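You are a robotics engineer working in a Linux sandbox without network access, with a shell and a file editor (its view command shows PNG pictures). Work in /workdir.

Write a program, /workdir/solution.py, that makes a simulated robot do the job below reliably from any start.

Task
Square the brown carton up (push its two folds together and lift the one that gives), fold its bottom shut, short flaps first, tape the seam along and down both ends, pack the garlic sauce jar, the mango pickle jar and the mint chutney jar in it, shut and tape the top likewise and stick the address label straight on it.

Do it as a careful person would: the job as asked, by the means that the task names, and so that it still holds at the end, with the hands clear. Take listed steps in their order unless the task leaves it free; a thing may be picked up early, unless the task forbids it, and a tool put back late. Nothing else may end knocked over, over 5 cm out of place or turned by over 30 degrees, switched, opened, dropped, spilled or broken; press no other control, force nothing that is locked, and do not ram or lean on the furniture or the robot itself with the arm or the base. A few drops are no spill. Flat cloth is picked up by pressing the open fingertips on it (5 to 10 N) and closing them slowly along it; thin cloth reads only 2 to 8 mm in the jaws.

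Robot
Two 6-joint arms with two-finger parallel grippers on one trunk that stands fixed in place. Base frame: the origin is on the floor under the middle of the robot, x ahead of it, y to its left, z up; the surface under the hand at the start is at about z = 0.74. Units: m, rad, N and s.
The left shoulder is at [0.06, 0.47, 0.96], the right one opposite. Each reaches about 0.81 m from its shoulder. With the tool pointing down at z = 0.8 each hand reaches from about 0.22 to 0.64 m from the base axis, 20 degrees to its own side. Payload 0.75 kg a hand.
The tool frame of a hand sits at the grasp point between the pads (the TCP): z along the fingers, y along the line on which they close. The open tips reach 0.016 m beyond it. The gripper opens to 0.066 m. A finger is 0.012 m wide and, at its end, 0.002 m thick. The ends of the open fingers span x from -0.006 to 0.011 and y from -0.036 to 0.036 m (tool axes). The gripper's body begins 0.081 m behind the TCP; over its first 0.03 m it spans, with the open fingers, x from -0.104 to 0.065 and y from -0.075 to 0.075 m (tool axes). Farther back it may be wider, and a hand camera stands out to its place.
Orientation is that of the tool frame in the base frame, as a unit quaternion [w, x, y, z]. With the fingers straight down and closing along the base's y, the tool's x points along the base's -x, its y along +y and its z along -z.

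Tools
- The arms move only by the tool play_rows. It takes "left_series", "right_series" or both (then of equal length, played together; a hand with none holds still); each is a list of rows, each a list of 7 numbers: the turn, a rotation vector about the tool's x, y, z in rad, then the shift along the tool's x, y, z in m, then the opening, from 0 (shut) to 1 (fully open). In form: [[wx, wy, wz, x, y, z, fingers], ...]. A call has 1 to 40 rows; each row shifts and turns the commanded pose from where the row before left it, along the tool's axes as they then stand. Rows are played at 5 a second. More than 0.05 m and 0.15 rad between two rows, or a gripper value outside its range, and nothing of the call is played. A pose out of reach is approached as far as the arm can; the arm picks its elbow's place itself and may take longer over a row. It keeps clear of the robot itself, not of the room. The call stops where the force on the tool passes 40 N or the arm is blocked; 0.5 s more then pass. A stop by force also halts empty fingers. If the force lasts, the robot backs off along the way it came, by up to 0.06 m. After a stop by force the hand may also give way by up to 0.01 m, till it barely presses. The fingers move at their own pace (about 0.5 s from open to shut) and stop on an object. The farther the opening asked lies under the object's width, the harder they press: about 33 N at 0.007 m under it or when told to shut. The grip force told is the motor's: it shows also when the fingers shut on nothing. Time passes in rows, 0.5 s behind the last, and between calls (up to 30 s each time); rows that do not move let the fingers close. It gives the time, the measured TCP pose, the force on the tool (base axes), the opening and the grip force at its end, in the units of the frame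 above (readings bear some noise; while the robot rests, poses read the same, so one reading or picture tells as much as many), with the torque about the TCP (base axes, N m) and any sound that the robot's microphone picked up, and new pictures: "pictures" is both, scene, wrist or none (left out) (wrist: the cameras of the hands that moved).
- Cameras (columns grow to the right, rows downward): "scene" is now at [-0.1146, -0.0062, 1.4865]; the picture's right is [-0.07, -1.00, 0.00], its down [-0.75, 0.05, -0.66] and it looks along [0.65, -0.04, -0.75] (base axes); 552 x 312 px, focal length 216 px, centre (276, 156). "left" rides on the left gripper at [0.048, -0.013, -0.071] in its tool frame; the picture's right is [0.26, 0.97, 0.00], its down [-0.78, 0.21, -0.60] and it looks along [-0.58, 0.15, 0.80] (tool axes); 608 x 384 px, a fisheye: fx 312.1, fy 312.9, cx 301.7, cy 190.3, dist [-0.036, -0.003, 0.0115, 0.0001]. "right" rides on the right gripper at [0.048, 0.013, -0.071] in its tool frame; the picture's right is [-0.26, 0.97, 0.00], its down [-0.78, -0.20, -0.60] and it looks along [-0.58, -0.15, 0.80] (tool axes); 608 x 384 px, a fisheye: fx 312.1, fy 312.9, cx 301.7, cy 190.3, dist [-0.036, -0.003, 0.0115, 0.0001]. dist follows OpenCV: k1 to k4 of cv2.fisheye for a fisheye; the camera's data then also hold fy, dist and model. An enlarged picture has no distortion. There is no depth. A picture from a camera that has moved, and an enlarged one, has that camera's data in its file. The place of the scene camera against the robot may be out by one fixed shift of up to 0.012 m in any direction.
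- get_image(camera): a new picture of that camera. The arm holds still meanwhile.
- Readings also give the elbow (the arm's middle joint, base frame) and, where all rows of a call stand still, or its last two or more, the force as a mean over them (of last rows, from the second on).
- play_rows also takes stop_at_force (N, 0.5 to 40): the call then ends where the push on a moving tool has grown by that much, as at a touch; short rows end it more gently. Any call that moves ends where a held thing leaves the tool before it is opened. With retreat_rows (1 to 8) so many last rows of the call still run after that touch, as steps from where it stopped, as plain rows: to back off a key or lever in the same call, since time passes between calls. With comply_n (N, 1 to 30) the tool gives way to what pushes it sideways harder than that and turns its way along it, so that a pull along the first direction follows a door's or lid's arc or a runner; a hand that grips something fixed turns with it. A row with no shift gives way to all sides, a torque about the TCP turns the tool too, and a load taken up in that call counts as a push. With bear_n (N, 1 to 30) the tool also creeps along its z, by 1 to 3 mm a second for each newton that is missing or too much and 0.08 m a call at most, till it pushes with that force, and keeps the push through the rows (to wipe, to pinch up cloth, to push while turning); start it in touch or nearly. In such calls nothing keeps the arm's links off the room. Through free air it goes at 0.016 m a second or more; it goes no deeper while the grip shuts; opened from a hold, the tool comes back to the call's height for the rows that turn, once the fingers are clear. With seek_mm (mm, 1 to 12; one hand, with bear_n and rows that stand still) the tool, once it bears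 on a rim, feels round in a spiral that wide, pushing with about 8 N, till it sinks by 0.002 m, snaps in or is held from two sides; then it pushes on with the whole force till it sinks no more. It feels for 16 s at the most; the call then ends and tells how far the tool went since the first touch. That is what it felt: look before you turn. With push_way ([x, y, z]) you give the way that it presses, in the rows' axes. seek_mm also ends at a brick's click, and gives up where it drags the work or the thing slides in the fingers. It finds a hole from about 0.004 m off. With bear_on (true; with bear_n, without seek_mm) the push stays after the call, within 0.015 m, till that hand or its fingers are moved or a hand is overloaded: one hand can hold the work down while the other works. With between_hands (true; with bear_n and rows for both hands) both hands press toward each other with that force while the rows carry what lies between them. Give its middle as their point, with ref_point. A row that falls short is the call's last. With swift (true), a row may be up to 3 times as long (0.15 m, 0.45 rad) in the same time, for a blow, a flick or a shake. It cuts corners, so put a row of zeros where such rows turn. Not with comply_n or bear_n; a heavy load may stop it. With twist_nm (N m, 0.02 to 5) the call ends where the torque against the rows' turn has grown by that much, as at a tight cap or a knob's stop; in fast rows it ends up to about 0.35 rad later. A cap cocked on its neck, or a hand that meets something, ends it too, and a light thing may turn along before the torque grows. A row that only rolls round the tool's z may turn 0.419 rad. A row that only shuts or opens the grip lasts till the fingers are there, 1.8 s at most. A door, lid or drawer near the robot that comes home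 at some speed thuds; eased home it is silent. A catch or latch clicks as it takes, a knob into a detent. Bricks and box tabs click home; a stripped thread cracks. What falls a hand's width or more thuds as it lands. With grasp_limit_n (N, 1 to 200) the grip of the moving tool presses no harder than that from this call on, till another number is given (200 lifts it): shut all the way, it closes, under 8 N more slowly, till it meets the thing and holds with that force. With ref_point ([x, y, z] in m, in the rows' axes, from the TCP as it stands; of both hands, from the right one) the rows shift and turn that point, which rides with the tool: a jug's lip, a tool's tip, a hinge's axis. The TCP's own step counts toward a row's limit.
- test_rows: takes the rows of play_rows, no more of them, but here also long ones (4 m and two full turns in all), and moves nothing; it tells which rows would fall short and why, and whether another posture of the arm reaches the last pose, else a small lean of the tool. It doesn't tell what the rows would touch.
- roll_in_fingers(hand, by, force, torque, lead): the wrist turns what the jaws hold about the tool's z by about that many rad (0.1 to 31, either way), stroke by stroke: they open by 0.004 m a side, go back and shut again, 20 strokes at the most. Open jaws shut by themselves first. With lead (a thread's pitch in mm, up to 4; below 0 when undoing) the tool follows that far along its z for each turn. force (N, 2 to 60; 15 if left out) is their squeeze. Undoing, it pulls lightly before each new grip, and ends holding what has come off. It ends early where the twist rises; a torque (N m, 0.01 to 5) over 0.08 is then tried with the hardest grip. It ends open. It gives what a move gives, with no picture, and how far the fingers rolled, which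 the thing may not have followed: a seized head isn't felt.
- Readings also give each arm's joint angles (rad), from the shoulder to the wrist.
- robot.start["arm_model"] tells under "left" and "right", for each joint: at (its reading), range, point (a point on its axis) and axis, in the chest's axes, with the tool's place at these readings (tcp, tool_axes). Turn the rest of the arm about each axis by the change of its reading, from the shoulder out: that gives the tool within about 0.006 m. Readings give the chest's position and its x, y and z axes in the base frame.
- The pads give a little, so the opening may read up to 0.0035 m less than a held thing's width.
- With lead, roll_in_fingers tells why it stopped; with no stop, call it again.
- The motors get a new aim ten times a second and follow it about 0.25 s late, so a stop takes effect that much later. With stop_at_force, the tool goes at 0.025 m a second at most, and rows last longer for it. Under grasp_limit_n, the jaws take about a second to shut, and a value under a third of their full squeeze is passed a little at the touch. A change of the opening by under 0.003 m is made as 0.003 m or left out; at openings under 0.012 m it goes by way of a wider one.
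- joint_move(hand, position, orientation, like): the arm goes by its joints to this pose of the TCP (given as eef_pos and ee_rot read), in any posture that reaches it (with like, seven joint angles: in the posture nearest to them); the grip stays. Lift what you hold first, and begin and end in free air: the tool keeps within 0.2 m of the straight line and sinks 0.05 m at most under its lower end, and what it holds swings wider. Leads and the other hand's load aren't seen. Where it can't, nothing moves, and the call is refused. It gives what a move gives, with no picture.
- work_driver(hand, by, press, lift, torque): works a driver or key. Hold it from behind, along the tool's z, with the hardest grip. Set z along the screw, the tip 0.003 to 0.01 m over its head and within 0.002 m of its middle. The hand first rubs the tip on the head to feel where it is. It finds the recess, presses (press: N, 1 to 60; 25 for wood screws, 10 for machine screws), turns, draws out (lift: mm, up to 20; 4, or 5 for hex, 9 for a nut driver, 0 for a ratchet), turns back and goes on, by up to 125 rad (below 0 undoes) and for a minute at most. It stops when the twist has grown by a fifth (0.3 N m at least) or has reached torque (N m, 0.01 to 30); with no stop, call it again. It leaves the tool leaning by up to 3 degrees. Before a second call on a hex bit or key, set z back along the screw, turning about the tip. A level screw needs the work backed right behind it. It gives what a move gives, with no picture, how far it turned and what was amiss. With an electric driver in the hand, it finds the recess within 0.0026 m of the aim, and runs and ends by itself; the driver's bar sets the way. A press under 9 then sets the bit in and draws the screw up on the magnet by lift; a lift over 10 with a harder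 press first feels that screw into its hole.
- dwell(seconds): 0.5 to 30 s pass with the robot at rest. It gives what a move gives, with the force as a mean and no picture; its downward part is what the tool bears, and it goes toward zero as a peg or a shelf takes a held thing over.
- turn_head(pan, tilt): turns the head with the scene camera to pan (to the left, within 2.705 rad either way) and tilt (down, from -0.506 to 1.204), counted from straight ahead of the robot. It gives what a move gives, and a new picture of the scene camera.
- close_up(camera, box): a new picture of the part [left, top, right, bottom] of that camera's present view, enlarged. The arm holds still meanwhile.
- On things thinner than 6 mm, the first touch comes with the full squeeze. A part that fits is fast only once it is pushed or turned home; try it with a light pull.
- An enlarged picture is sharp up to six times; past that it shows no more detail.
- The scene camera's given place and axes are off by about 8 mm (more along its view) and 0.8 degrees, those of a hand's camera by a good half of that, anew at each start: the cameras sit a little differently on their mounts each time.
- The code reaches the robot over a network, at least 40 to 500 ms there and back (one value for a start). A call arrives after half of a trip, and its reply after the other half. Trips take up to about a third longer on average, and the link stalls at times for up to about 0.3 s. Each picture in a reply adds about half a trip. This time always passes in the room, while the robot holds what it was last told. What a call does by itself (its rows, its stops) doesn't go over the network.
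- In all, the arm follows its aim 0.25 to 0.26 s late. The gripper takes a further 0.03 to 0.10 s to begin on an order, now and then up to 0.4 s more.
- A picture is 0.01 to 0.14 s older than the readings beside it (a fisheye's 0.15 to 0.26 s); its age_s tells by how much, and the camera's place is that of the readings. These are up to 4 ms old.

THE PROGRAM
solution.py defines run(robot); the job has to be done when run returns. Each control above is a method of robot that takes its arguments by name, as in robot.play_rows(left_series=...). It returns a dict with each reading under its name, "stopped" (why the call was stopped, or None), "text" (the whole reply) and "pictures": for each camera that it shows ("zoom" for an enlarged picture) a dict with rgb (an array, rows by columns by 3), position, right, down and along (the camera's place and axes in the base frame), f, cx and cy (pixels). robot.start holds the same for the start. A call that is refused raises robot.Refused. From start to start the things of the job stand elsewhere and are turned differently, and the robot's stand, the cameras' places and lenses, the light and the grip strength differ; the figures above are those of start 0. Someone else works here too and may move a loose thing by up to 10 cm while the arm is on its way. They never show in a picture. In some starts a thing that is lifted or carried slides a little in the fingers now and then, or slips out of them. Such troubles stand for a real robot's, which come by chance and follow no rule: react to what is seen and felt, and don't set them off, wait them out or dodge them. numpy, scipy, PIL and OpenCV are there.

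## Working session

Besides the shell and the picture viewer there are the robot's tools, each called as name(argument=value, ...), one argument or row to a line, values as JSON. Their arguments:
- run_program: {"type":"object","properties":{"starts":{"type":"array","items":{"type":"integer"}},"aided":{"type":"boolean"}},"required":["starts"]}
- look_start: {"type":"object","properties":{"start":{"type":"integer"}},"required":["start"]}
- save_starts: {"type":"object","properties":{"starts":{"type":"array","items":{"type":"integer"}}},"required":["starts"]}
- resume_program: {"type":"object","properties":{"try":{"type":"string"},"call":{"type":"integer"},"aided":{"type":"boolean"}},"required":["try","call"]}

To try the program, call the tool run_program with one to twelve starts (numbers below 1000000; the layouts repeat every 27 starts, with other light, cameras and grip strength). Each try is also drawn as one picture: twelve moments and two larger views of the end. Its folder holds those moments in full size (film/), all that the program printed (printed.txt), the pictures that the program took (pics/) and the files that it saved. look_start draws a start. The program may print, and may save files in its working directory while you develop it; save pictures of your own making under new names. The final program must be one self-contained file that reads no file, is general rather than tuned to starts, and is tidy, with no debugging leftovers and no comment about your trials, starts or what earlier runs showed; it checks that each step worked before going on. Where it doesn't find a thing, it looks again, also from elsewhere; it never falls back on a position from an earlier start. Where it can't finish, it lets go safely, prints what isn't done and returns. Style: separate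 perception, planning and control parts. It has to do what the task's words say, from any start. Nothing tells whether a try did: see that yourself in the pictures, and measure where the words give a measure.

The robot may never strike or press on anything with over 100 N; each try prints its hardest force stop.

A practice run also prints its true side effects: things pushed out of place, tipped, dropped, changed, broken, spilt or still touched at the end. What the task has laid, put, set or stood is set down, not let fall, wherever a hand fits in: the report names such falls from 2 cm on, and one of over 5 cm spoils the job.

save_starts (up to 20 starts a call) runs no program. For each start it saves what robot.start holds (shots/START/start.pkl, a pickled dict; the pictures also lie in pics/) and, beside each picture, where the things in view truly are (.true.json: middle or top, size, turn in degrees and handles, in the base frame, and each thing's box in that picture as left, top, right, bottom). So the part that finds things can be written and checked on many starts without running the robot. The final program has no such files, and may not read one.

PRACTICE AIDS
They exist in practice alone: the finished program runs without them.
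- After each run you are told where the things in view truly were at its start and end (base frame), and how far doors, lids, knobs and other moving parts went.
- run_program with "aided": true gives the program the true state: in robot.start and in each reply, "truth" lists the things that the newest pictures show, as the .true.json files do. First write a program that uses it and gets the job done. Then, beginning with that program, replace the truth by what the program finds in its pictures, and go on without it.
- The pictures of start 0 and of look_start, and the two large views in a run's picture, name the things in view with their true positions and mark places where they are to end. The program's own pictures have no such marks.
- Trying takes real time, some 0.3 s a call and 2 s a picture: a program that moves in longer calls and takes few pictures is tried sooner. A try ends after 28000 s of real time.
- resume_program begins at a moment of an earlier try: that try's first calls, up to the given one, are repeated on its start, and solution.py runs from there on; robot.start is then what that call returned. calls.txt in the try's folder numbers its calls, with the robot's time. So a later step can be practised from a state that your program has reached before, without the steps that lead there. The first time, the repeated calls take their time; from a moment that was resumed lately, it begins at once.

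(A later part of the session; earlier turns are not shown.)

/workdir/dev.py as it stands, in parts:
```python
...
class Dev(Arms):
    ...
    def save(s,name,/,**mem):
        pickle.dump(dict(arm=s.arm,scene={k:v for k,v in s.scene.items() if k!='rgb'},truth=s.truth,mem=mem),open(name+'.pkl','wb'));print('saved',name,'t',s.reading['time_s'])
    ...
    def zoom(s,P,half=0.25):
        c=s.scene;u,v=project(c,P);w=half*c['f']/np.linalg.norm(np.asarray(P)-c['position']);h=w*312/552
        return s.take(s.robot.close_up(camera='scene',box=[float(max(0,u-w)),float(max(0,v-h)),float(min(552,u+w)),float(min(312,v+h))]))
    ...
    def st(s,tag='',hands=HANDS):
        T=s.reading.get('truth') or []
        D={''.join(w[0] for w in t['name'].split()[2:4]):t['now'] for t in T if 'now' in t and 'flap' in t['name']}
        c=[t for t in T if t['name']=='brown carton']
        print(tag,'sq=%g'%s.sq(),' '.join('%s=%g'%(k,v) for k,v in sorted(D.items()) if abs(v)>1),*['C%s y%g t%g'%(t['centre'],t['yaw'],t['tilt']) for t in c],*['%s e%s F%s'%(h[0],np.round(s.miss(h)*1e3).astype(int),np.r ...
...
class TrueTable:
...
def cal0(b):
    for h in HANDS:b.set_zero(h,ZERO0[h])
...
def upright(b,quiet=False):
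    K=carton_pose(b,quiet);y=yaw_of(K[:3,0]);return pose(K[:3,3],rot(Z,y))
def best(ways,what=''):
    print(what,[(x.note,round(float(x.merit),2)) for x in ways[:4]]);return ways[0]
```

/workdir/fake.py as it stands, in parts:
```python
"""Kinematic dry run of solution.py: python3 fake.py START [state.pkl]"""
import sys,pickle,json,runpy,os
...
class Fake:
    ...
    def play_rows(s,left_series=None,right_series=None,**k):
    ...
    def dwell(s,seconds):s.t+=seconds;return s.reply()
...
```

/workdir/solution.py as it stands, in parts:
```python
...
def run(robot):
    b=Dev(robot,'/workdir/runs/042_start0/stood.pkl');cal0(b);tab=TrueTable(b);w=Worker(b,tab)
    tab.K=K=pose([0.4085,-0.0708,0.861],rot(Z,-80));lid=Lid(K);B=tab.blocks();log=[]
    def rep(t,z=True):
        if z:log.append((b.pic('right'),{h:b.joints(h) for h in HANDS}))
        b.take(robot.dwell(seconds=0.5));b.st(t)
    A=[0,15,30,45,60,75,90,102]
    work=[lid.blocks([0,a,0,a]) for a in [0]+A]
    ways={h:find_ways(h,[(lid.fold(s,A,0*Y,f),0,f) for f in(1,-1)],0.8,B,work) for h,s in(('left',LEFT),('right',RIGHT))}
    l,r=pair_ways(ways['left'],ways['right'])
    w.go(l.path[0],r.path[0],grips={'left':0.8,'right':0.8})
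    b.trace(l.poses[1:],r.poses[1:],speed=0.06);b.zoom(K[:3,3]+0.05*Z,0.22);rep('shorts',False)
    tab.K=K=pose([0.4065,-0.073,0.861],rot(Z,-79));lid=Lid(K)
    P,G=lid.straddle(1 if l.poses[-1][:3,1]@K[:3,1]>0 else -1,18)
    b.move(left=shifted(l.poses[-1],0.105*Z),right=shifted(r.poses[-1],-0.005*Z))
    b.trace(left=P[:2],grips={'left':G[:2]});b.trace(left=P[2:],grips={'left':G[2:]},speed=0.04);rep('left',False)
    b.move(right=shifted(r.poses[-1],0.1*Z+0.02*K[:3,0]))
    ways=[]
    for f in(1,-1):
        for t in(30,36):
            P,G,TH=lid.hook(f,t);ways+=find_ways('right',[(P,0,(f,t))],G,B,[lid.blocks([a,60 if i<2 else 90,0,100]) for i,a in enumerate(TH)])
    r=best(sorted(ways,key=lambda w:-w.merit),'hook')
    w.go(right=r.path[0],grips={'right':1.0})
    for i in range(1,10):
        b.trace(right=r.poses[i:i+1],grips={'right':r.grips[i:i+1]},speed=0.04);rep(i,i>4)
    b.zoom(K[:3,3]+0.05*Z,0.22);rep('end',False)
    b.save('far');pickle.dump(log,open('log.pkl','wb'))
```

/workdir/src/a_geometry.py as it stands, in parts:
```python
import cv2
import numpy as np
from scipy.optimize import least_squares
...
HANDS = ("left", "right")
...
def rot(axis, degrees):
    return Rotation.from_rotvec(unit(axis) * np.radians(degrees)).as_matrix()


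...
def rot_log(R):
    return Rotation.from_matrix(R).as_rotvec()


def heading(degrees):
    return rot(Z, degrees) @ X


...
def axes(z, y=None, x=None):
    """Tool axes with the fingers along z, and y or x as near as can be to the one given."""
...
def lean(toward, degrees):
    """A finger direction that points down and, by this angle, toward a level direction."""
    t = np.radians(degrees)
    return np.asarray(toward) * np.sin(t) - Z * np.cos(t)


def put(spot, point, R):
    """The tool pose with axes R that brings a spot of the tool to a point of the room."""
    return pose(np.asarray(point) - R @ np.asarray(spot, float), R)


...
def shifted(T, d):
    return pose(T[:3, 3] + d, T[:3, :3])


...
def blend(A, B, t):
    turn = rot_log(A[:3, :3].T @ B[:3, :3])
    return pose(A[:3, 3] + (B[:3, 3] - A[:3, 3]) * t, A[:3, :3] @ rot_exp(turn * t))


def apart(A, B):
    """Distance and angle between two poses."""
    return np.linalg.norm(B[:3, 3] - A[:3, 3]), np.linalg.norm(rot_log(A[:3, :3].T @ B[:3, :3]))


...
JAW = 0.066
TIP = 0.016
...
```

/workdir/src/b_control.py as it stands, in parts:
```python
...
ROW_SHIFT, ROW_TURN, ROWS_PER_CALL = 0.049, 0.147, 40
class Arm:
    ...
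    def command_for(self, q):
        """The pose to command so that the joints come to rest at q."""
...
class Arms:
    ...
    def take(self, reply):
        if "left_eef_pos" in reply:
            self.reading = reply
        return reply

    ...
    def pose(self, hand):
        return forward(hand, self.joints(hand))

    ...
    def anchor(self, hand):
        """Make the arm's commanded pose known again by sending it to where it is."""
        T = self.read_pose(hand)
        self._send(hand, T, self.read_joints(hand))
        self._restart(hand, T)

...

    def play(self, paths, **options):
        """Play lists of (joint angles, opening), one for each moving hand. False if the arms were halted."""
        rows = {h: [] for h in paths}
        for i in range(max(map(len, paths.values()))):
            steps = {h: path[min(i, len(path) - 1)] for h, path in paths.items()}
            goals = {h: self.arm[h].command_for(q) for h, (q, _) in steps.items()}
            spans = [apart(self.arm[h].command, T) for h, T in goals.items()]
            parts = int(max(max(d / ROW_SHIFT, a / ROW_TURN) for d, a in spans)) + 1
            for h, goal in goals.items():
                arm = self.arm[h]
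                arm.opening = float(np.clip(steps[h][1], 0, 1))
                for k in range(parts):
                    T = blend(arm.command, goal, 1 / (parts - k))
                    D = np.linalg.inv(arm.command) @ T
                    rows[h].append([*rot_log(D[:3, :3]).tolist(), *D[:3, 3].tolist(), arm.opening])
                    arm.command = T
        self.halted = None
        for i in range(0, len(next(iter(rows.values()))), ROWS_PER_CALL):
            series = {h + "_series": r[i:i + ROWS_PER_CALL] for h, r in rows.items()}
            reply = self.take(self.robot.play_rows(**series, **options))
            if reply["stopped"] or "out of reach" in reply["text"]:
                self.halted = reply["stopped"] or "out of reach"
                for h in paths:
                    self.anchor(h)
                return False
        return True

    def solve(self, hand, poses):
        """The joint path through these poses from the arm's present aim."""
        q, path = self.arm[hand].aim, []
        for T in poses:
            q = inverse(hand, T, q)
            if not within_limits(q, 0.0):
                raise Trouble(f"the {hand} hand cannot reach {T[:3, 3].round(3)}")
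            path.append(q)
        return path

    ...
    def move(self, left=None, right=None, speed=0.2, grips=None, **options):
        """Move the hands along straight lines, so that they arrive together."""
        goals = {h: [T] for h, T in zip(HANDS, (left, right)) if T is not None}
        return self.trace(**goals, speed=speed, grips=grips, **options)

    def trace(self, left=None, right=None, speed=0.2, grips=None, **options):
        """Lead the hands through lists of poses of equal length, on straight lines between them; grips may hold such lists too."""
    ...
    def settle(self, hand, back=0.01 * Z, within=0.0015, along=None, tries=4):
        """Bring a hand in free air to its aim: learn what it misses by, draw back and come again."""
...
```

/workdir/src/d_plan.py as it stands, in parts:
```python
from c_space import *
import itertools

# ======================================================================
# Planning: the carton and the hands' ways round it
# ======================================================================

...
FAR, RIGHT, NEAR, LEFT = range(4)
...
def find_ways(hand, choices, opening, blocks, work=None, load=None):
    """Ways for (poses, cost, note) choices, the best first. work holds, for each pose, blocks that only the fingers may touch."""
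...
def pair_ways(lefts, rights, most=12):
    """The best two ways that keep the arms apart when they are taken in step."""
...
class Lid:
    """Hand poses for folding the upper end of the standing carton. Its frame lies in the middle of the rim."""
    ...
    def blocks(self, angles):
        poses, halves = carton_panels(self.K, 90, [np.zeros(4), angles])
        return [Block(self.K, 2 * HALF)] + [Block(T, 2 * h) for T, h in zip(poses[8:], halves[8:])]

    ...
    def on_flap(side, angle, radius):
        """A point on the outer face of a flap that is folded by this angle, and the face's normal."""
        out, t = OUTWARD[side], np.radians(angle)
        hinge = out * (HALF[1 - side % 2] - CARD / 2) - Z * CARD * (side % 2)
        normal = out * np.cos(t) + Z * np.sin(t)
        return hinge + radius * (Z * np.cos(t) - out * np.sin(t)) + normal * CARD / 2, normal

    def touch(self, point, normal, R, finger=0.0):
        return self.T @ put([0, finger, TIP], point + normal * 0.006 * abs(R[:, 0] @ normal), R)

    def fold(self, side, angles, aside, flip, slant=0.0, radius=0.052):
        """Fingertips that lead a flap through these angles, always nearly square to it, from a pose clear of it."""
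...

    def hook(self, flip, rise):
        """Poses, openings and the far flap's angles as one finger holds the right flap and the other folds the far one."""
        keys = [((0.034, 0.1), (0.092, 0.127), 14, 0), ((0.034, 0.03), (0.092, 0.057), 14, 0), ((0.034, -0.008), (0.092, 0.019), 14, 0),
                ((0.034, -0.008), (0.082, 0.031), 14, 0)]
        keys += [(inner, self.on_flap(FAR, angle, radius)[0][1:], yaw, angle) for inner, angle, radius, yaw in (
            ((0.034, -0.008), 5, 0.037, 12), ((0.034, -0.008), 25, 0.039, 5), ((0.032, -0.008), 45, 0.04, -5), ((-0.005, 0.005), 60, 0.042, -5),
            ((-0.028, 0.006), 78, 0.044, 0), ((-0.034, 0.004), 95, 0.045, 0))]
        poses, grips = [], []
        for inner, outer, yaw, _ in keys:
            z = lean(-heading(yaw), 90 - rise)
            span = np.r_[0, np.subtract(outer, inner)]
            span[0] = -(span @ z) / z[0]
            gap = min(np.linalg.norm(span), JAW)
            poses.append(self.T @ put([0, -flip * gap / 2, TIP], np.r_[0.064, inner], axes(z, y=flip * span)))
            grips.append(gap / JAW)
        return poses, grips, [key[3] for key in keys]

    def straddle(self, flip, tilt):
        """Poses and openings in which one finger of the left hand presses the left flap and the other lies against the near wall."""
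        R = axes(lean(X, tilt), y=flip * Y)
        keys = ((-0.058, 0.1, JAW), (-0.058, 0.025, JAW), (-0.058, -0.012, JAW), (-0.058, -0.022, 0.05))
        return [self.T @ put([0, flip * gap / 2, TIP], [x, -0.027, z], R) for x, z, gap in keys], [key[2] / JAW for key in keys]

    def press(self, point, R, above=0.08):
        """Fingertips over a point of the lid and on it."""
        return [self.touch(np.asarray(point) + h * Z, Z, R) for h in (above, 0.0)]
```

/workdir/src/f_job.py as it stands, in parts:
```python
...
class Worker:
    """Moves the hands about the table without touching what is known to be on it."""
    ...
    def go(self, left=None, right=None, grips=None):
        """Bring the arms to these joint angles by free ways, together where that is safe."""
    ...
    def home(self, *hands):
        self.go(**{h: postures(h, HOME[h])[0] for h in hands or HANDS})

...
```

resume_program(
  try="042_start0",
  call=70,
  aided=true,
)

```text
start 0: the program ran to its end; ended at 166 s after 35 calls; force stops 0; side effects: carton is still touched; carton left bottom is still touched; carton back bottom is still touched; carton right bottom is still touched; carton front bottom is still touched; picture: runs/052_start0/film.png
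truly, at the start (base frame, m): brown carton middle [0.442, -0.068, 0.742], turned -69.0 degrees; garlic sauce jar middle [0.42, 0.348, 0.782], turned -90.0 degrees; brown carton inside top [0.401, -0.085, 0.813], turned -69.0 degrees; mango pickle jar middle [0.42, 0.268, 0.782], turned -90.0 degrees; mint chutney jar middle [0.42, 0.188, 0.782], turned -90.0 degrees; address label middle [0.56, 0.224, 0.815], turned -101.0 degrees; brown carton left bottom flap middle [0.353, -0.066, 0.748], turned to 0.0 degrees (shut 90.0, open 0.0); brown carton front bottom flap middle [0.362, -0.1, 0.742], turned to 0.0 degrees (shut 90.0, open 0.0); brown carton left wall middle [0.429, -0.036, 0.748], turned to 2.0 degrees (shut 90.0, open 0.0); brown carton left top flap middle [0.506, -0.006, 0.748], turned to 0.0 degrees (shut 90.0, open 0.0); brown carton front top flap middle [0.523, -0.037, 0.742], turned to 0.0 degrees (shut 90.0, open 0.0); brown carton back bottom flap middle [0.413, -0.23, 0.751], turned to 0.0 degrees (shut 90.0, open 0.0); brown carton back wall middle [0.493, -0.199, 0.751], turned to 178.0 degrees (shut 90.0, open 0.0); preserves board middle [0.42, 0.268, 0.744], turned -90.0 degrees; brown carton back top flap middle [0.574, -0.167, 0.751], turned to 0.0 degrees (shut 90.0, open 0.0); label feeder middle [0.592, 0.217, 0.777], turned -101.0 degrees
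truly, at the end (base frame, m): brown carton middle [0.316, -0.088, 0.861], turned -89.0 degrees; garlic sauce jar middle [0.42, 0.348, 0.782], turned -90.0 degrees; brown carton inside top [0.387, -0.087, 0.906], turned -89.0 degrees; mango pickle jar middle [0.42, 0.268, 0.782], turned -90.0 degrees; mint chutney jar middle [0.42, 0.188, 0.782], turned -90.0 degrees; address label middle [0.56, 0.224, 0.815], turned -101.0 degrees; brown carton right bottom flap middle [0.389, -0.158, 0.916], turned to 77.3 degrees (shut 90.0, open 0.0); brown carton left bottom flap middle [0.386, -0.014, 0.903], turned to 97.9 degrees (shut 90.0, open 0.0); brown carton front bottom flap middle [0.318, -0.088, 0.947], turned to 4.5 degrees (shut 90.0, open 0.0); brown carton back bottom flap middle [0.452, -0.083, 0.947], turned to 10.9 degrees (shut 90.0, open 0.0); brown carton left wall middle [0.385, 0.021, 0.861], turned to 90.6 degrees (shut 90.0, open 0.0); brown carton right wall middle [0.39, -0.193, 0.861], turned to 90.6 degrees (shut 90.0, open 0.0); brown carton back wall middle [0.459, -0.083, 0.861], turned to 89.4 degrees (shut 90.0, open 0.0); brown carton front top flap middle [0.32, -0.088, 0.775], turned to 7.0 degrees (shut 90.0, open 0.0); brown carton left top flap middle [0.385, 0.021, 0.779], turned to 0.0 degrees (shut 90.0, open 0.0); brown carton right top flap middle [0.39, -0.193, 0.779], turned to -0.0 degrees (shut 90.0, open 0.0)
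truly, parts that move: brown carton left bottom flap turns from 90 (shut) to 0 (open) degrees: 0 at the start, 0 to 100.8 on the way, 97.9 at the end; brown carton front bottom flap turns from 90 (shut) to 0 (open) degrees: 0 at the start, 0 to 5.6 on the way, 4.5 at the end; brown carton left wall turns from 90 (shut) to 0 (open) degrees: 2 at the start, 2 to 90.6 on the way, 90.6 at the end; brown carton left top flap turns from 90 (shut) to 0 (open) degrees: 0 at the start, 0 to 0 on the way, 0 at the end; brown carton front top flap turns from 90 (shut) to 0 (open) degrees: 0 at the start, -1.7 to 7 on the way, 7 at the end; brown carton back bottom flap turns from 90 (shut) to 0 (open) degrees: 0 at the start, -1.2 to 24.6 on the way, 10.9 at the end; brown carton back wall turns from 90 (shut) to 0 (open) degrees: 178 at the start, 89.4 to 178 on the way, 89.4 at the end; brown carton back top flap turns from 90 (shut) to 0 (open) degrees: 0 at the start, -1.8 to 2.3 on the way, -1.8 at the end
shorts sq=89.2 bb=-1.2 lb=100.8 rb=99.3 C[0.336, -0.085, 0.861] y-79 t90 l e[-1  0  1] F[-13  18   0] r e[4 1 4] F[4 1 9]
left sq=89.5 bb=-1.1 ft=2.1 lb=97.8 rb=101.2 C[0.336, -0.085, 0.861] y-80 t90 l e[-6 -4 16] F[-10   9  14] r e[4 0 6] F[ 8  5 15]
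hook [((-1, 30), 0.93), ((-1, 36), 0.76), ((1, 36), 0.54), ((1, 30), 0.43)]
1 sq=89.7 fb=1.2 lb=97.1 rb=59.2 C[0.34, -0.084, 0.861] y-80 t90 l e[-1 -3 15] F[-3  4 15] r e[ 6 -3 -1] F[4 0 5]
2 sq=89.7 bt=2.3 fb=1.1 lb=97.1 rb=100 C[0.34, -0.084, 0.861] y-80 t90 l e[-1 -3 15] F[-2  2 14] r e[ 6 -2  9] F[ 0 -2 13]
3 sq=89.7 ft=-1.6 lb=97 rb=97.2 C[0.341, -0.084, 0.861] y-80 t90 l e[ 0 -3 16] F[-2  3 14] r e[ 4 -1 10] F[13  3  1]
4 sq=89.6 bb=7 fb=1.1 ft=-1.7 lb=97 rb=95.9 C[0.341, -0.084, 0.861] y-80 t90 l e[ 0 -3 16] F[-2  3 16] r e[ 6  0 11] F[18  6  2]
5 sq=87.7 bb=14.4 fb=4.7 ft=2.6 lb=97.3 rb=94.6 C[0.336, -0.085, 0.861] y-80 t90 l e[-1 -4 15] F[-3  3 14] r e[ 9 -1  9] F[19  8  2]
6 sq=88.1 bb=23.7 fb=5.6 ft=4.3 lb=97.7 rb=89.2 C[0.329, -0.086, 0.861] y-83 t90 l e[-2 -4 15] F[-3  2 14] r e[ 8 -1 12] F[14  6  1]
7 sq=89.6 bb=15.9 fb=5.2 ft=4.3 lb=97.8 rb=80.3 C[0.322, -0.087, 0.861] y-86 t90 l e[-2 -5 15] F[-4  2 15] r e[ 9  0 12] F[17  7  1]
8 sq=90.5 bb=16.2 bt=-1.4 fb=4.9 ft=6.1 lb=97.8 rb=77.3 C[0.318, -0.088, 0.861] y-88 t90 l e[-5 -6 15] F[-5  2 14] r e[11 -1 12] F[ 0  0 10]
9 sq=90.6 bb=11.1 bt=-1.7 fb=4.5 ft=6.8 lb=97.9 rb=76.9 C[0.316, -0.088, 0.861] y-89 t90 l e[-6 -6 14] F[-6  2 15] r e[15 -1 15] F[13  4 12]
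end sq=90.6 bb=10.9 bt=-1.8 fb=4.5 ft=7 lb=97.9 rb=77.3 C[0.316, -0.088, 0.861] y-89 t90 l e[-6 -6 14] F[-6  2 15] r e[15 -1 14] F[12  4 11]
saved far t 165.7
```

```bash
cd /workdir; python3 - <<'P'
import glob,cv2,numpy as np
fs=sorted(glob.glob('runs/052_start0/pics/*right.png'))[1:]
print(fs)
ims=[cv2.imread(f)[::-1,::-1] for f in fs]
ims=[np.clip(255*(i/255.)**0.6,0,255).astype(np.uint8) for i in ims]
cv2.imwrite('tmp/m.png',np.vstack([np.hstack(ims[:2]),np.hstack(ims[2:4])]))
P
grep -n "bb=\|fb=" runs/047_start0/printed.txt | head -20; cat runs/043_start0/printed.txt | head -30
```

```text
['runs/052_start0/pics/119_right.png', 'runs/052_start0/pics/123_right.png', 'runs/052_start0/pics/126_right.png', 'runs/052_start0/pics/129_right.png']
2:0 sq=88.3 bb=-7.7 bt=-37.8 fb=2.9 lb=59.8 rb=59.8 C[0.316, -0.099, 0.886] y-74 t102 l e[23  9 63] F[18 -4 20] r e[ 0  4 17] F[-16 -20  13]
3:10 sq=89.9 bb=5.6 bt=-46.5 fb=5.6 lb=59.9 rb=59.8 C[0.319, -0.103, 0.893] y-75 t107 l e[17  4 61] F[16 -4 19] r e[ 0  3 17] F[ -8 -10   1]
4:20 sq=89.9 bb=5.6 bt=-46.9 fb=5.6 lb=59.9 lt=-3.1 rb=59.8 C[0.332, -0.113, 0.893] y-69 t107 l e[22  8 61] F[16 -3 18] r e[-4  6 12] F[-14  -8   0]
5:30 sq=89.9 bb=5.7 bt=-50.2 fb=5.6 lb=60 lt=-3.3 rb=59.9 C[0.343, -0.115, 0.897] y-66 t109 l e[30 15 57] F[18  2 16] r e[-6  8 13] F[-22 -18  10]
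6:45 sq=89.9 bb=5.7 bt=-54.4 fb=5.7 lb=60.1 lt=-1.9 rb=60 C[0.351, -0.111, 0.9] y-65 t112 l e[39 23 54] F[21  3 15] r e[-9 10 24] F[-26 -22  16]
8:60 sq=89.3 bb=4.2 bt=-54.2 fb=4.6 lb=60 rb=59.8 C[0.354, -0.11, 0.901] y-64 t112 l e[43 27 55] F[2 1 2] r e[0 0 0] F[-4 -3  6]
10:75 sq=89.4 bb=3.7 bt=-52.5 fb=4.7 lb=59.8 lt=-1.3 rb=59.8 C[0.375, -0.109, 0.899] y-60 t111 l e[56 38 56] F[ 6 -2  2] r e[0 0 0] F[-2  0 10]
12:90 sq=89.1 bb=4.1 bt=-46.6 fb=1.1 lb=59.8 lt=-1.4 rb=59.7 C[0.392, -0.102, 0.897] y-58 t108 l e[67 48 60] F[5 0 2] r e[-1  0 -1] F[-4 -3  5]
K [ 0.4085 -0.0708  0.8604] yaw -80.1 z [-0.0001 -0.0117 -0.9999] n 7 res 0.0041
left (np.float64(0.4729375504712072), array([0.7242, 0.2557, 1.7851, 1.0191, 0.5994, 1.7408]))
right (np.float64(0.7723107053303386), array([0.3137, 0.2931, 1.7106, 0.9464, 1.1932, 1.3128]))
0 sq=85.2 bb=-1.2 ft=1.1 rb=-1.4 C[0.336, -0.078, 0.861] y-80 t90 l e[-2  1  0] F[-9 10  0] r e[ 3 -1  0] F[-13  -6   0]
(20, 20) sq=77.7 bb=-1.2 lb=9.8 rb=10.8 C[0.323, -0.086, 0.861] y-72 t90 l e[0 3 0] F[-10  12  -1] r e[ 6 -3  2] F[-7 -6  2]
(45, 45) sq=63.7 bb=-10.9 fb=-1.3 lb=4.3 rb=27.4 C[0.304, -0.093, 0.861] y-61 t90 l e[3 3 3] F[-13  20   0] r e[10 -7  7] F[ -8 -12   4]
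(90, 90) sq=65 bb=-34 fb=-4.2 lb=15.3 rb=56.8 C[0.302, -0.099, 0.861] y-61 t90 l e[ 8  7 15] F[-6 17  7] r e[11 -4 21] F[-10 -14  14]
(45, 45) sq=72.3 bb=-30.5 fb=-1.5 lb=6.8 rb=34 C[0.3, -0.104, 0.867] y-58 t89 l e[-1  2  0] F[ 12 -14   0] r e[ 3 -1  3] F[15  7 -1]
(10, 10) sq=77.4 bb=-25.7 fb=-1.4 lb=4.1 rb=28.3 C[0.312, -0.085, 0.861] y-57 t83 l e[-1  1  0] F[ 10 -10  -2] r e[ 3 -2  3] F[15  6  0]
(90, 90) sq=60 bb=-37.1 bt=3.5 fb=-6.5 lb=16.9 rb=52.6 C[0.303, -0.089, 0.861] y-59 t90 l e[ 8  4 12] F[-9 17  5] r e[14 -7 20] F[ -8 -16  13]
(110, 110) sq=62.1 bb=-43.5 bt=6.4 fb=-8.1 lb=21.1 rb=56 C[0.307, -0.092, 0.861] y-59 t90 l e[14  5 23] F[-4 16 10] r e[16 -4 36] F[-12 -19  23]
(135, 110) sq=63.1 bb=-48.5 bt=6.7 fb=-9.5 lb=24.3 rb=57.7 C[0.307, -0.093, 0.861] y-58 t90 l e[15 -2 42] F[-6 15 16] r e[15 -2 34] F[ -9 -14  22]
(150, 110) sq=65 bb=-48.3 bt=7.2 fb=-8.5 lb=24.1 rb=59.3 C[0.305, -0.094, 0.861] y-58 t90 l e[13 -6 52] F[ 16 -14  22] r e[11  2 33] F[ -9 -10  21]
(110, 90) sq=65.3 bb=-42.1 bt=4.2 fb=-9.6 lb=26.5 rb=58.1 C[0.302, -0.098, 0.861] y-58 t90 l e[ 6  4 21] F[ 9 -7 11] r e[ 7 -3 15] F[12  5  7]
(80, 60) sq=65.4 bb=-43.1 fb=-7.3 lb=21.9 rb=41.3 C[0.3, -0.101, 0.861] y-55 t90 l e[1 1 0] F[ 14 -15  -1] r e[ 6 -2  4] F[14  7 -1]
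(50, 30) sq=71.8 bb=-26.1 fb=-1.4 lb=11.4 rb=32.6 C[0.297, -0.1, 0.861] y-60 t90 l e[1 0 2] F[ 12 -14   0] r e[ 2 -2  3] F[14  7 -2]
(10, 10) sq=71.9 bb=-25.7 fb=-1.4 lb=11.3 rb=32.6 C[0.296, -0.1, 0.861] y-60 t90 l e[0 0 1] F[ 12 -12  -2] r e[ 2 -1  2] F[15  6 -2]
later sq=71.9 bb=-25.7 fb=-1.4 lb=11.3 rb=32.6 C[0.296, -0.1, 0.861] y-60 t90 l e[0 1 2] F[ 7 -6 -2] r e[ 1 -2  3] F[ 8  3 -2]
saved shorts t 166.9
```

View /workdir/tmp/m.png

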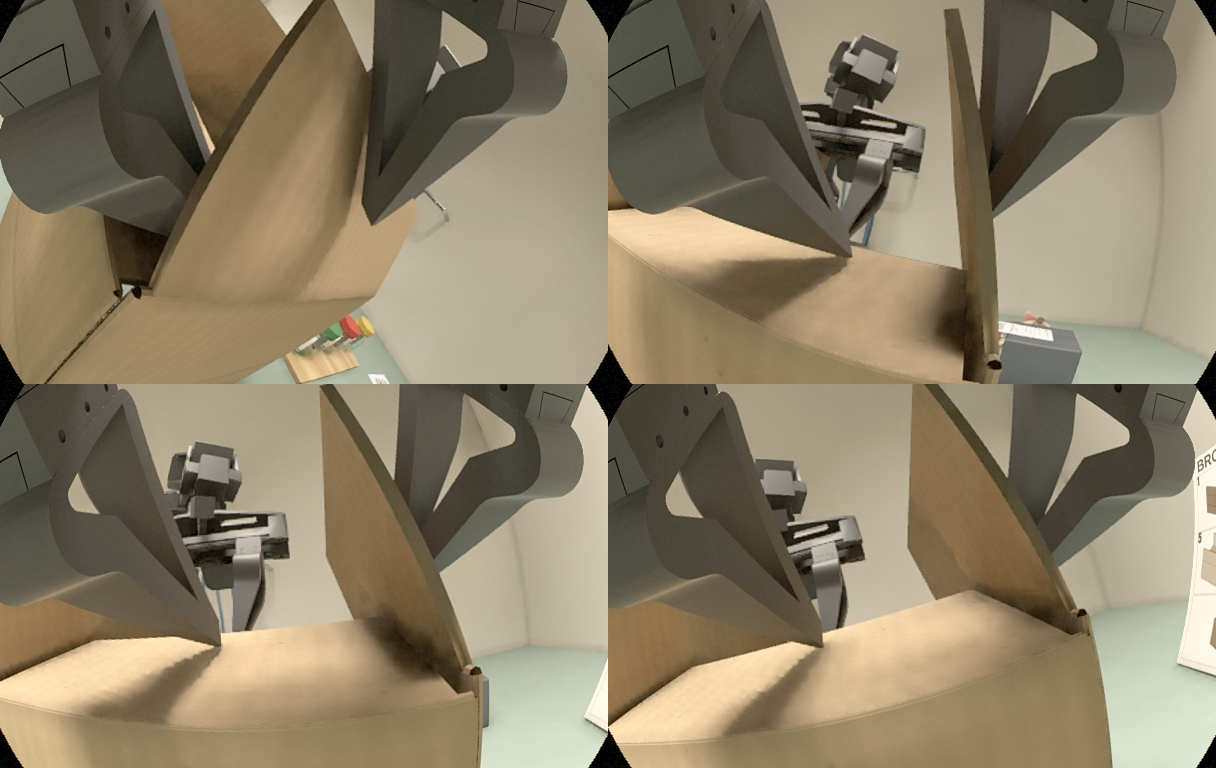

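```bash
cd /workdir; python3 - <<'P'
s=open('src/d_plan.py').read()
old=s[s.index("        keys = [((0.034, 0.1)"):s.index("        poses, grips = [], []\n        for inner")]
new='''        keys = [((0.028, 0.1), (0.088, 0.122), 14, 0), ((0.028, 0.03), (0.088, 0.052), 14, 0), ((0.028, -0.003), (0.088, 0.019), 14, 0),
                ((0.03, -0.003), (0.077, 0.032), 14, 0)]
        keys += [(inner, self.on_flap(FAR, angle, radius)[0][1:], yaw, angle) for inner, angle, radius, yaw in (
            ((0.032, -0.003), 15, 0.041, 10), ((0.034, -0.003), 35, 0.043, 0), ((0.033, -0.003), 52, 0.046, -12), ((-0.008, 0.0), 64, 0.05, -10),
            ((-0.034, 0.004), 80, 0.052, -5), ((-0.042, 0.004), 97, 0.052, 0))]
'''
s=s.replace(old,new).replace("np.r_[0.064, inner]","np.r_[0.056, inner]")
old=s[s.index("        R = axes(lean(X, tilt), y=flip * Y)"):s.index("    def press(self")]
new='''        z, poses, grips = rot(X, 8) @ lean(X, tilt), [], []
        for height, aside in ((0.1, -0.087), (0.025, -0.087), (-0.01, -0.087), (-0.02, -0.075)):
            span = np.array([-0.028, -0.027 - aside, 0])
            span[2] = -(span @ z) / z[2]
            gap = min(np.linalg.norm(span), JAW)
            poses.append(self.T @ put([0, flip * gap / 2, TIP], [-0.05, -0.027, height], axes(z, y=flip * span)))
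            grips.append(gap / JAW)
        return poses, grips

'''
s=s.replace(old,new)
open('src/d_plan.py','w').write(s)
s=open('solution.py').read()
s=s.replace("for t in(30,36)","for t in(38,)").replace("grips={'right':1.0})\n","grips={'right':1.0});b.settle('right',0.01*Z)\n").replace("[:3,1]>0 else -1,18)","[:3,1]>0 else -1,15)")
open('solution.py','w').write(s)
P
python3 fake.py 0 runs/042_start0/stood.pkl | grep -v sq=
```

```text
Traceback (most recent call last):
  File "/workdir/fake.py", line 52, in <module>
    runpy.run_path('/workdir/solution.py')['run'](f);print('dry run ok: t=%.0f calls=%d'%(f.t,f.calls))
    ~~~~~~~~~~~~~~~~~~~~~~~~~~~~~~~~~~~~~~~~~~~~~^^^
  File "/workdir/solution.py", line 19, in run
    b.trace(left=P[:2],grips={'left':G[:2]});b.trace(left=P[2:],grips={'left':G[2:]},speed=0.04);rep('left',False)
    ~~~~~~~^^^^^^^^^^^^^^^^^^^^^^^^^^^^^^^^^
  File "/workdir/src/b_control.py", line 163, in trace
    return self.follow(**lines, grips=grips, **options)
           ~~~~~~~~~~~^^^^^^^^^^^^^^^^^^^^^^^^^^^^^^^^^
  File "/workdir/src/b_control.py", line 141, in follow
    qs = self.solve(h, poses) if poses is not None else [self.arm[h].aim]
         ~~~~~~~~~~^^^^^^^^^^
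  File "/workdir/src/b_control.py", line 130, in solve
    raise Trouble(f"the {hand} hand cannot reach {T[:3, 3].round(3)}")
a_geometry.Trouble: the left hand cannot reach [ 0.355 -0.037  1.025]
```

```bash
cd /workdir; python3 - <<'P'
s=open('solution.py').read()
old=s[s.index("    P,G=lid.straddle"):s.index("    b.move(right=shifted(r.poses[-1],0.1")]
new='''    b.move(left=shifted(l.poses[-1],0.105*Z),right=shifted(r.poses[-1],-0.005*Z))
    ways=[]
    for f in(1,-1):
        for t in(15,22,30):
            P,G=lid.straddle(f,t);ways+=find_ways('left',[(P,0.01*t,(f,t))],G,B)
    l=best(sorted(ways,key=lambda w:-w.merit),'straddle');w.go(left=l.path[0],grips={'left':1.0});b.settle('left')
    b.trace(left=l.poses[1:],grips={'left':l.grips[1:]},speed=0.06);rep('left',False)
'''
s=s.replace(old,new)
open('solution.py','w').write(s)
P
python3 fake.py 0 runs/042_start0/stood.pkl | grep -v sq=
```

```text
straddle [((1, 22), 0.78), ((1, 30), 0.7), ((1, 15), 0.57), ((-1, 15), 0.07)]
hook [((1, 38), 0.5), ((-1, 38), 0.37)]
saved far t 48.0
dry run ok: t=48 calls=33
```

resume_program(
  try="042_start0",
  call=70,
  aided=true,
)

```text
start 0: the program ran to its end; ended at 178 s after 44 calls; force stops 0; side effects: carton is still touched; carton left bottom is still touched; carton back bottom is still touched; carton front bottom is still touched; picture: runs/053_start0/film.png
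truly, at the start (base frame, m): brown carton middle [0.442, -0.068, 0.742], turned -69.0 degrees; garlic sauce jar middle [0.42, 0.348, 0.782], turned -90.0 degrees; brown carton inside top [0.401, -0.085, 0.813], turned -69.0 degrees; mango pickle jar middle [0.42, 0.268, 0.782], turned -90.0 degrees; mint chutney jar middle [0.42, 0.188, 0.782], turned -90.0 degrees; address label middle [0.56, 0.224, 0.815], turned -101.0 degrees; brown carton left bottom flap middle [0.353, -0.066, 0.748], turned to 0.0 degrees (shut 90.0, open 0.0); brown carton front bottom flap middle [0.362, -0.1, 0.742], turned to 0.0 degrees (shut 90.0, open 0.0); brown carton left wall middle [0.429, -0.036, 0.748], turned to 2.0 degrees (shut 90.0, open 0.0); brown carton left top flap middle [0.506, -0.006, 0.748], turned to 0.0 degrees (shut 90.0, open 0.0); brown carton front top flap middle [0.523, -0.037, 0.742], turned to 0.0 degrees (shut 90.0, open 0.0); brown carton back bottom flap middle [0.413, -0.23, 0.751], turned to 0.0 degrees (shut 90.0, open 0.0); brown carton back wall middle [0.493, -0.199, 0.751], turned to 178.0 degrees (shut 90.0, open 0.0); preserves board middle [0.42, 0.268, 0.744], turned -90.0 degrees; brown carton back top flap middle [0.574, -0.167, 0.751], turned to 0.0 degrees (shut 90.0, open 0.0); label feeder middle [0.592, 0.217, 0.777], turned -101.0 degrees
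truly, at the end (base frame, m): brown carton middle [0.316, -0.094, 0.86], turned -85.0 degrees; garlic sauce jar middle [0.42, 0.348, 0.782], turned -90.0 degrees; brown carton inside top [0.387, -0.087, 0.906], turned -85.0 degrees; mango pickle jar middle [0.42, 0.268, 0.782], turned -90.0 degrees; mint chutney jar middle [0.42, 0.188, 0.782], turned -90.0 degrees; address label middle [0.56, 0.224, 0.815], turned -101.0 degrees; brown carton right bottom flap middle [0.396, -0.161, 0.908], turned to 89.1 degrees (shut 90.0, open 0.0); brown carton front bottom flap middle [0.314, -0.094, 0.947], turned to -2.7 degrees (shut 90.0, open 0.0); brown carton back bottom flap middle [0.426, -0.09, 0.925], turned to 69.1 degrees (shut 90.0, open 0.0); brown carton left bottom flap middle [0.38, -0.019, 0.902], turned to 99.5 degrees (shut 90.0, open 0.0); brown carton right wall middle [0.398, -0.197, 0.861], turned to 87.2 degrees (shut 90.0, open 0.0); brown carton back wall middle [0.46, -0.087, 0.861], turned to 92.8 degrees (shut 90.0, open 0.0); brown carton left wall middle [0.378, 0.016, 0.861], turned to 87.2 degrees (shut 90.0, open 0.0); brown carton front top flap middle [0.323, -0.093, 0.775], turned to 10.3 degrees (shut 90.0, open 0.0); brown carton right top flap middle [0.398, -0.197, 0.779], turned to -0.0 degrees (shut 90.0, open 0.0); brown carton left top flap middle [0.379, 0.016, 0.779], turned to 0.0 degrees (shut 90.0, open 0.0)
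truly, parts that move: brown carton left bottom flap turns from 90 (shut) to 0 (open) degrees: 0 at the start, 0 to 104.8 on the way, 99.5 at the end; brown carton front bottom flap turns from 90 (shut) to 0 (open) degrees: 0 at the start, -2.8 to 7 on the way, -2.7 at the end; brown carton left wall turns from 90 (shut) to 0 (open) degrees: 2 at the start, 2 to 89.4 on the way, 87.2 at the end; brown carton left top flap turns from 90 (shut) to 0 (open) degrees: 0 at the start, 0 to 0 on the way, 0 at the end; brown carton front top flap turns from 90 (shut) to 0 (open) degrees: 0 at the start, -2.6 to 11.9 on the way, 10.3 at the end; brown carton back bottom flap turns from 90 (shut) to 0 (open) degrees: 0 at the start, -1.2 to 69.1 on the way, 69.1 at the end; brown carton back wall turns from 90 (shut) to 0 (open) degrees: 178 at the start, 90.6 to 178 on the way, 92.8 at the end; brown carton back top flap turns from 90 (shut) to 0 (open) degrees: 0 at the start, -0.3 to 1.8 on the way, 1.8 at the end
shorts sq=89.2 bb=-1.2 lb=100.8 rb=99.3 C[0.336, -0.085, 0.861] y-79 t90 l e[-1  0  1] F[-13  18   0] r e[4 1 4] F[4 1 9]
straddle [((1, 22), 0.78), ((1, 30), 0.7), ((1, 15), 0.57), ((-1, 15), 0.07)]
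left sq=89.3 bb=-1.1 ft=2.6 lb=98.7 rb=101.1 C[0.335, -0.085, 0.861] y-79 t90 l e[ 0 -4 15] F[-2 -3 20] r e[3 1 6] F[ 6  2 14]
hook [((1, 38), 0.5), ((-1, 38), 0.37)]
1 sq=89.2 bt=1.1 fb=1.5 lb=98.4 rb=60 C[0.337, -0.085, 0.861] y-79 t90 l e[ 3 -4 15] F[-2 -1 17] r e[ 1 -1  0] F[4 1 5]
2 sq=89.2 bt=1.1 fb=1.5 lb=98.4 rb=92.6 C[0.337, -0.085, 0.861] y-79 t90 l e[ 3 -4 15] F[-1  0 16] r e[-1  1  4] F[4 2 7]
3 sq=89.4 bb=5.8 bt=1.1 fb=3.4 lb=99.2 rb=97.5 C[0.335, -0.085, 0.861] y-79 t89 l e[ 2 -4 15] F[-3  0 17] r e[ 2 -2  2] F[14  5 -4]
4 sq=89.3 bb=11.6 bt=1.1 fb=5.3 lb=100.5 rb=98.9 C[0.334, -0.086, 0.861] y-79 t87 l e[-1 -6 15] F[-4  2 17] r e[ 5 -4  3] F[22  9 -1]
5 sq=87.2 bb=24.5 bt=1.1 fb=7 lb=101.7 rb=96.3 C[0.331, -0.087, 0.861] y-79 t86 l e[-4 -7 14] F[-5  0 18] r e[ 6 -2  7] F[20  7 -2]
6 sq=87.2 bb=44 bt=1.1 fb=4.7 ft=-2.6 lb=104.8 rb=100.5 C[0.331, -0.088, 0.861] y-77 t83 l e[-8 -8 13] F[-7 -1 15] r e[ 6  1 11] F[13  8 -3]
HALTED stopped in row 3 (right hand): the held thing left the tool; the commanded pose is now the measured one
7 sq=87.2 bb=36.1 fb=1.7 ft=7 lb=102.3 rb=90.8 C[0.325, -0.09, 0.86] y-78 t86 l e[-11 -10  13] F[ 3 -6  2] r e[0 0 0] F[0 0 6]
8 sq=87.2 bb=40.6 fb=-2.6 ft=11.9 lb=99.8 rb=88.4 C[0.314, -0.094, 0.86] y-85 t89 l e[-16 -13  14] F[ 0 -5  2] r e[ 2  2 16] F[14 10  2]
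9 sq=87.2 bb=68.2 bt=1.7 fb=-2.8 ft=10.4 lb=99.5 rb=89 C[0.316, -0.094, 0.86] y-85 t90 l e[-15 -13  14] F[ 0 -5  2] r e[ 1  6 17] F[-8  1 11]
end sq=87.2 bb=69.1 bt=1.8 fb=-2.7 ft=10.3 lb=99.5 rb=89.1 C[0.316, -0.094, 0.86] y-85 t90 l e[-15 -13  14] F[ 0 -4  2] r e[ 4  3 17] F[-4 -3 11]
saved far t 178.4
```

```bash
cd /workdir
python3 - <<'P'
s=open('src/d_plan.py').read()
old=s[s.index("    def hook(self"):s.index("    def press(self")]
new='''    def hook(self, flip, rise):
        """Poses, openings and flap angles as one finger holds the right flap down and the other starts the far flap over it."""
        keys = [((0.052, 0.028, 0.1), (0.09, 0.122), 14, 0), ((0.052, 0.028, 0.03), (0.09, 0.052), 14, 0),
                ((0.052, 0.028, -0.004), (0.09, 0.018), 14, 0), ((0.052, 0.028, -0.004), (0.077, 0.032), 14, 0)]
        keys += [((0.052, y, -0.004), self.on_flap(FAR, angle, radius)[0][1:], yaw, angle)
                 for y, angle, radius, yaw in ((0.027, 20, 0.042, 10), (0.026, 42, 0.044, 0), (0.025, 62, 0.046, -12))]
        keys += [((0.052, 0.025, 0.0), (0.05, 0.04), -5, 30), ((0.055, 0.025, 0.01), (0.072, 0.044), 0, 25), ((0.15, 0.025, 0.025), (0.072, 0.059), 0, 25)]
        poses, grips = [], []
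        for inner, outer, yaw, _ in keys:
            z = lean(-heading(yaw), 90 - rise)
            span = np.r_[0, np.subtract(outer, inner[1:])]
            span[0] = -(span @ z) / z[0]
            gap = min(np.linalg.norm(span), JAW)
            poses.append(self.T @ put([0, -flip * gap / 2, TIP], inner, axes(z, y=flip * span)))
            grips.append(gap / JAW)
        return poses, grips, [key[3] for key in keys]

    def shut(self, flip, rise, yaw):
        """Poses and flap angles as the shut fingers, coming from the right, lead the far flap down and leave it."""
        R = axes(lean(-heading(yaw), 90 - rise), y=flip * rot(Z, yaw) @ Y)
        poses, angles = [], (25, 25, 40, 55, 70, 85, 100, 55)
        for angle, gap in zip(angles, (0.04, 0.012, 0, 0, 0, 0, 0, 0.05)):
            point, normal = self.on_flap(FAR, angle, 0.054)
            poses.append(self.touch(point + gap * normal + X * 0.012 * (angle / 90) ** 2, normal, R))
        return poses, angles

'''
s=s.replace(old,new)
open('src/d_plan.py','w').write(s)
s=open('src/b_control.py').read()
old=s[s.index("    def play(self"):s.index("    def solve(self")]
new='''    def play(self, paths, loose=True, **options):
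        """Play lists of (joint angles, opening), one for each moving hand. False if the arms were halted.

        With loose, the fingers are not meant to hold anything, so it is no halt when something leaves them."""
        rows, steps_of_rows = {h: [] for h in paths}, []
        for i in range(max(map(len, paths.values()))):
            steps = {h: path[min(i, len(path) - 1)] for h, path in paths.items()}
            goals = {h: self.arm[h].command_for(q) for h, (q, _) in steps.items()}
            spans = [apart(self.arm[h].command, T) for h, T in goals.items()]
            parts = int(max(max(d / ROW_SHIFT, a / ROW_TURN) for d, a in spans)) + 1
            steps_of_rows += [i] * parts
            for h, goal in goals.items():
                arm = self.arm[h]
                arm.opening = float(np.clip(steps[h][1], 0, 1))
                for k in range(parts):
                    T = blend(arm.command, goal, 1 / (parts - k))
                    D = np.linalg.inv(arm.command) @ T
                    rows[h].append([*rot_log(D[:3, :3]).tolist(), *D[:3, 3].tolist(), arm.opening])
                    arm.command = T
        self.halted = None
        for i in range(0, len(steps_of_rows), ROWS_PER_CALL):
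            series = {h + "_series": r[i:i + ROWS_PER_CALL] for h, r in rows.items()}
            reply = self.take(self.robot.play_rows(**series, **options))
            if reply["stopped"] or "out of reach" in reply["text"]:
                self.halted = reply["stopped"] or "out of reach"
                for h in paths:
                    self.anchor(h)
                row = re.search(r"row (\\d+)", self.halted)
                if loose and row and "left the tool" in self.halted:
                    step = steps_of_rows[min(i + int(row[1]), len(steps_of_rows) - 1)]
                    return self.play({h: path[min(step, len(path) - 1):] for h, path in paths.items()}, **options)
                return False
        return True

'''
s=s.replace(old,new)
open('src/b_control.py','w').write(s)
s=open('src/a_geometry.py').read()
s=s.replace("import cv2\n","import itertools\nimport re\n\nimport cv2\n");open('src/a_geometry.py','w').write(s)
s=open('src/d_plan.py').read().replace("import itertools\n","");open('src/d_plan.py','w').write(s)
P
cat > solution.py <<'P'
import sys
sys.path.insert(0,'/workdir')
from dev import *
def run(robot):
    b=Dev(robot,'/workdir/runs/042_start0/stood.pkl');cal0(b);tab=TrueTable(b);w=Worker(b,tab)
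    tab.K=K=pose([0.4085,-0.0708,0.861],rot(Z,-80));lid=Lid(K);B=tab.blocks()
    def rep(t,z=True):
        if z:b.zoom(K[:3,3]+0.05*Z,0.22)
        b.take(robot.dwell(seconds=0.5));b.st(t)
    A=[0,15,30,45,60,75,90,102]
    work=[lid.blocks([0,a,0,a]) for a in [0]+A]
    ways={h:find_ways(h,[(lid.fold(s,A,0*Y,f),0,f) for f in(1,-1)],0.8,B,work) for h,s in(('left',LEFT),('right',RIGHT))}
    l,r=pair_ways(ways['left'],ways['right'])
    w.go(l.path[0],r.path[0],grips={'left':0.8,'right':0.8})
    b.trace(l.poses[1:],r.poses[1:],speed=0.06);rep('shorts')
    b.move(*[shifted(x.poses[-1],0.105*Z) for x in(l,r)])
    tab.K=K=pose([0.4065,-0.073,0.861],rot(Z,-79));lids={'right':Lid(K),'left':Lid(K@pose([0,0,0],rot(Z,180)))}
    ways={h:[] for h in HANDS}
    for h,lid in lids.items():
        for f in(1,-1):
            for t in(33,38):
                P,G,TH=lid.hook(f,t);ways[h]+=find_ways(h,[(P,0,(f,t))],G,B,[lid.blocks([a,60 if i<2 else 90,a,90]) for i,a in enumerate(TH)])
        ways[h].sort(key=lambda w:-w.merit);best(ways[h],h)
    l,r=pair_ways(ways['left'],ways['right'])
    w.go(l.path[0],r.path[0],grips={'left':1.0,'right':1.0})
    for h in HANDS:b.settle(h)
    for i in range(1,10):
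        b.trace(l.poses[i:i+1],r.poses[i:i+1],grips={'left':l.grips[i:i+1],'right':r.grips[i:i+1]},speed=0.05);rep(i,i in(2,6,9))
    ways={h:[] for h in HANDS}
    for h,lid in lids.items():
        for f,t,y in itertools.product((1,-1),(35,45),(15,30)):
            P,TH=lid.shut(f,t,y);ways[h]+=find_ways(h,[(P,0,(f,t,y))],0.0,B,[lid.blocks([a,90,a,90]) for a in TH])
        ways[h].sort(key=lambda w:-w.merit);best(ways[h],h)
    l,r=pair_ways(ways['left'],ways['right'])
    w.go(l.path[0],r.path[0],grips={'left':0.0,'right':0.0})
    for h in HANDS:b.settle(h)
    for i in range(1,8):
        b.trace(l.poses[i:i+1],r.poses[i:i+1],speed=0.05);rep(i,i in(2,6,7))
    w.home();rep('home');upright(b)
    b.save('longs')
P
python3 fake.py 0 runs/042_start0/stood.pkl | grep -v sq=
```

```text
right [((-1, 33), 0.5), ((1, 33), 0.5), ((1, 38), 0.37), ((-1, 38), 0.37)]
left [((1, 38), 0.32), ((-1, 38), 0.32), ((1, 33), 0.24), ((-1, 33), 0.24)]
right [((1, 35, 15), 0.75), ((1, 35, 15), 0.75), ((1, 45, 15), 0.41), ((1, 45, 15), 0.41)]
left [((1, 45, 30), 0.85), ((1, 45, 30), 0.85), ((-1, 45, 15), 0.78), ((-1, 45, 30), 0.75)]
K [ 0.4167 -0.0767  0.8665] yaw -86.0 z [ 0.0958  0.0395 -0.9946] n 12 res 0.0739
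saved longs t 82.0
dry run ok: t=82 calls=49
```

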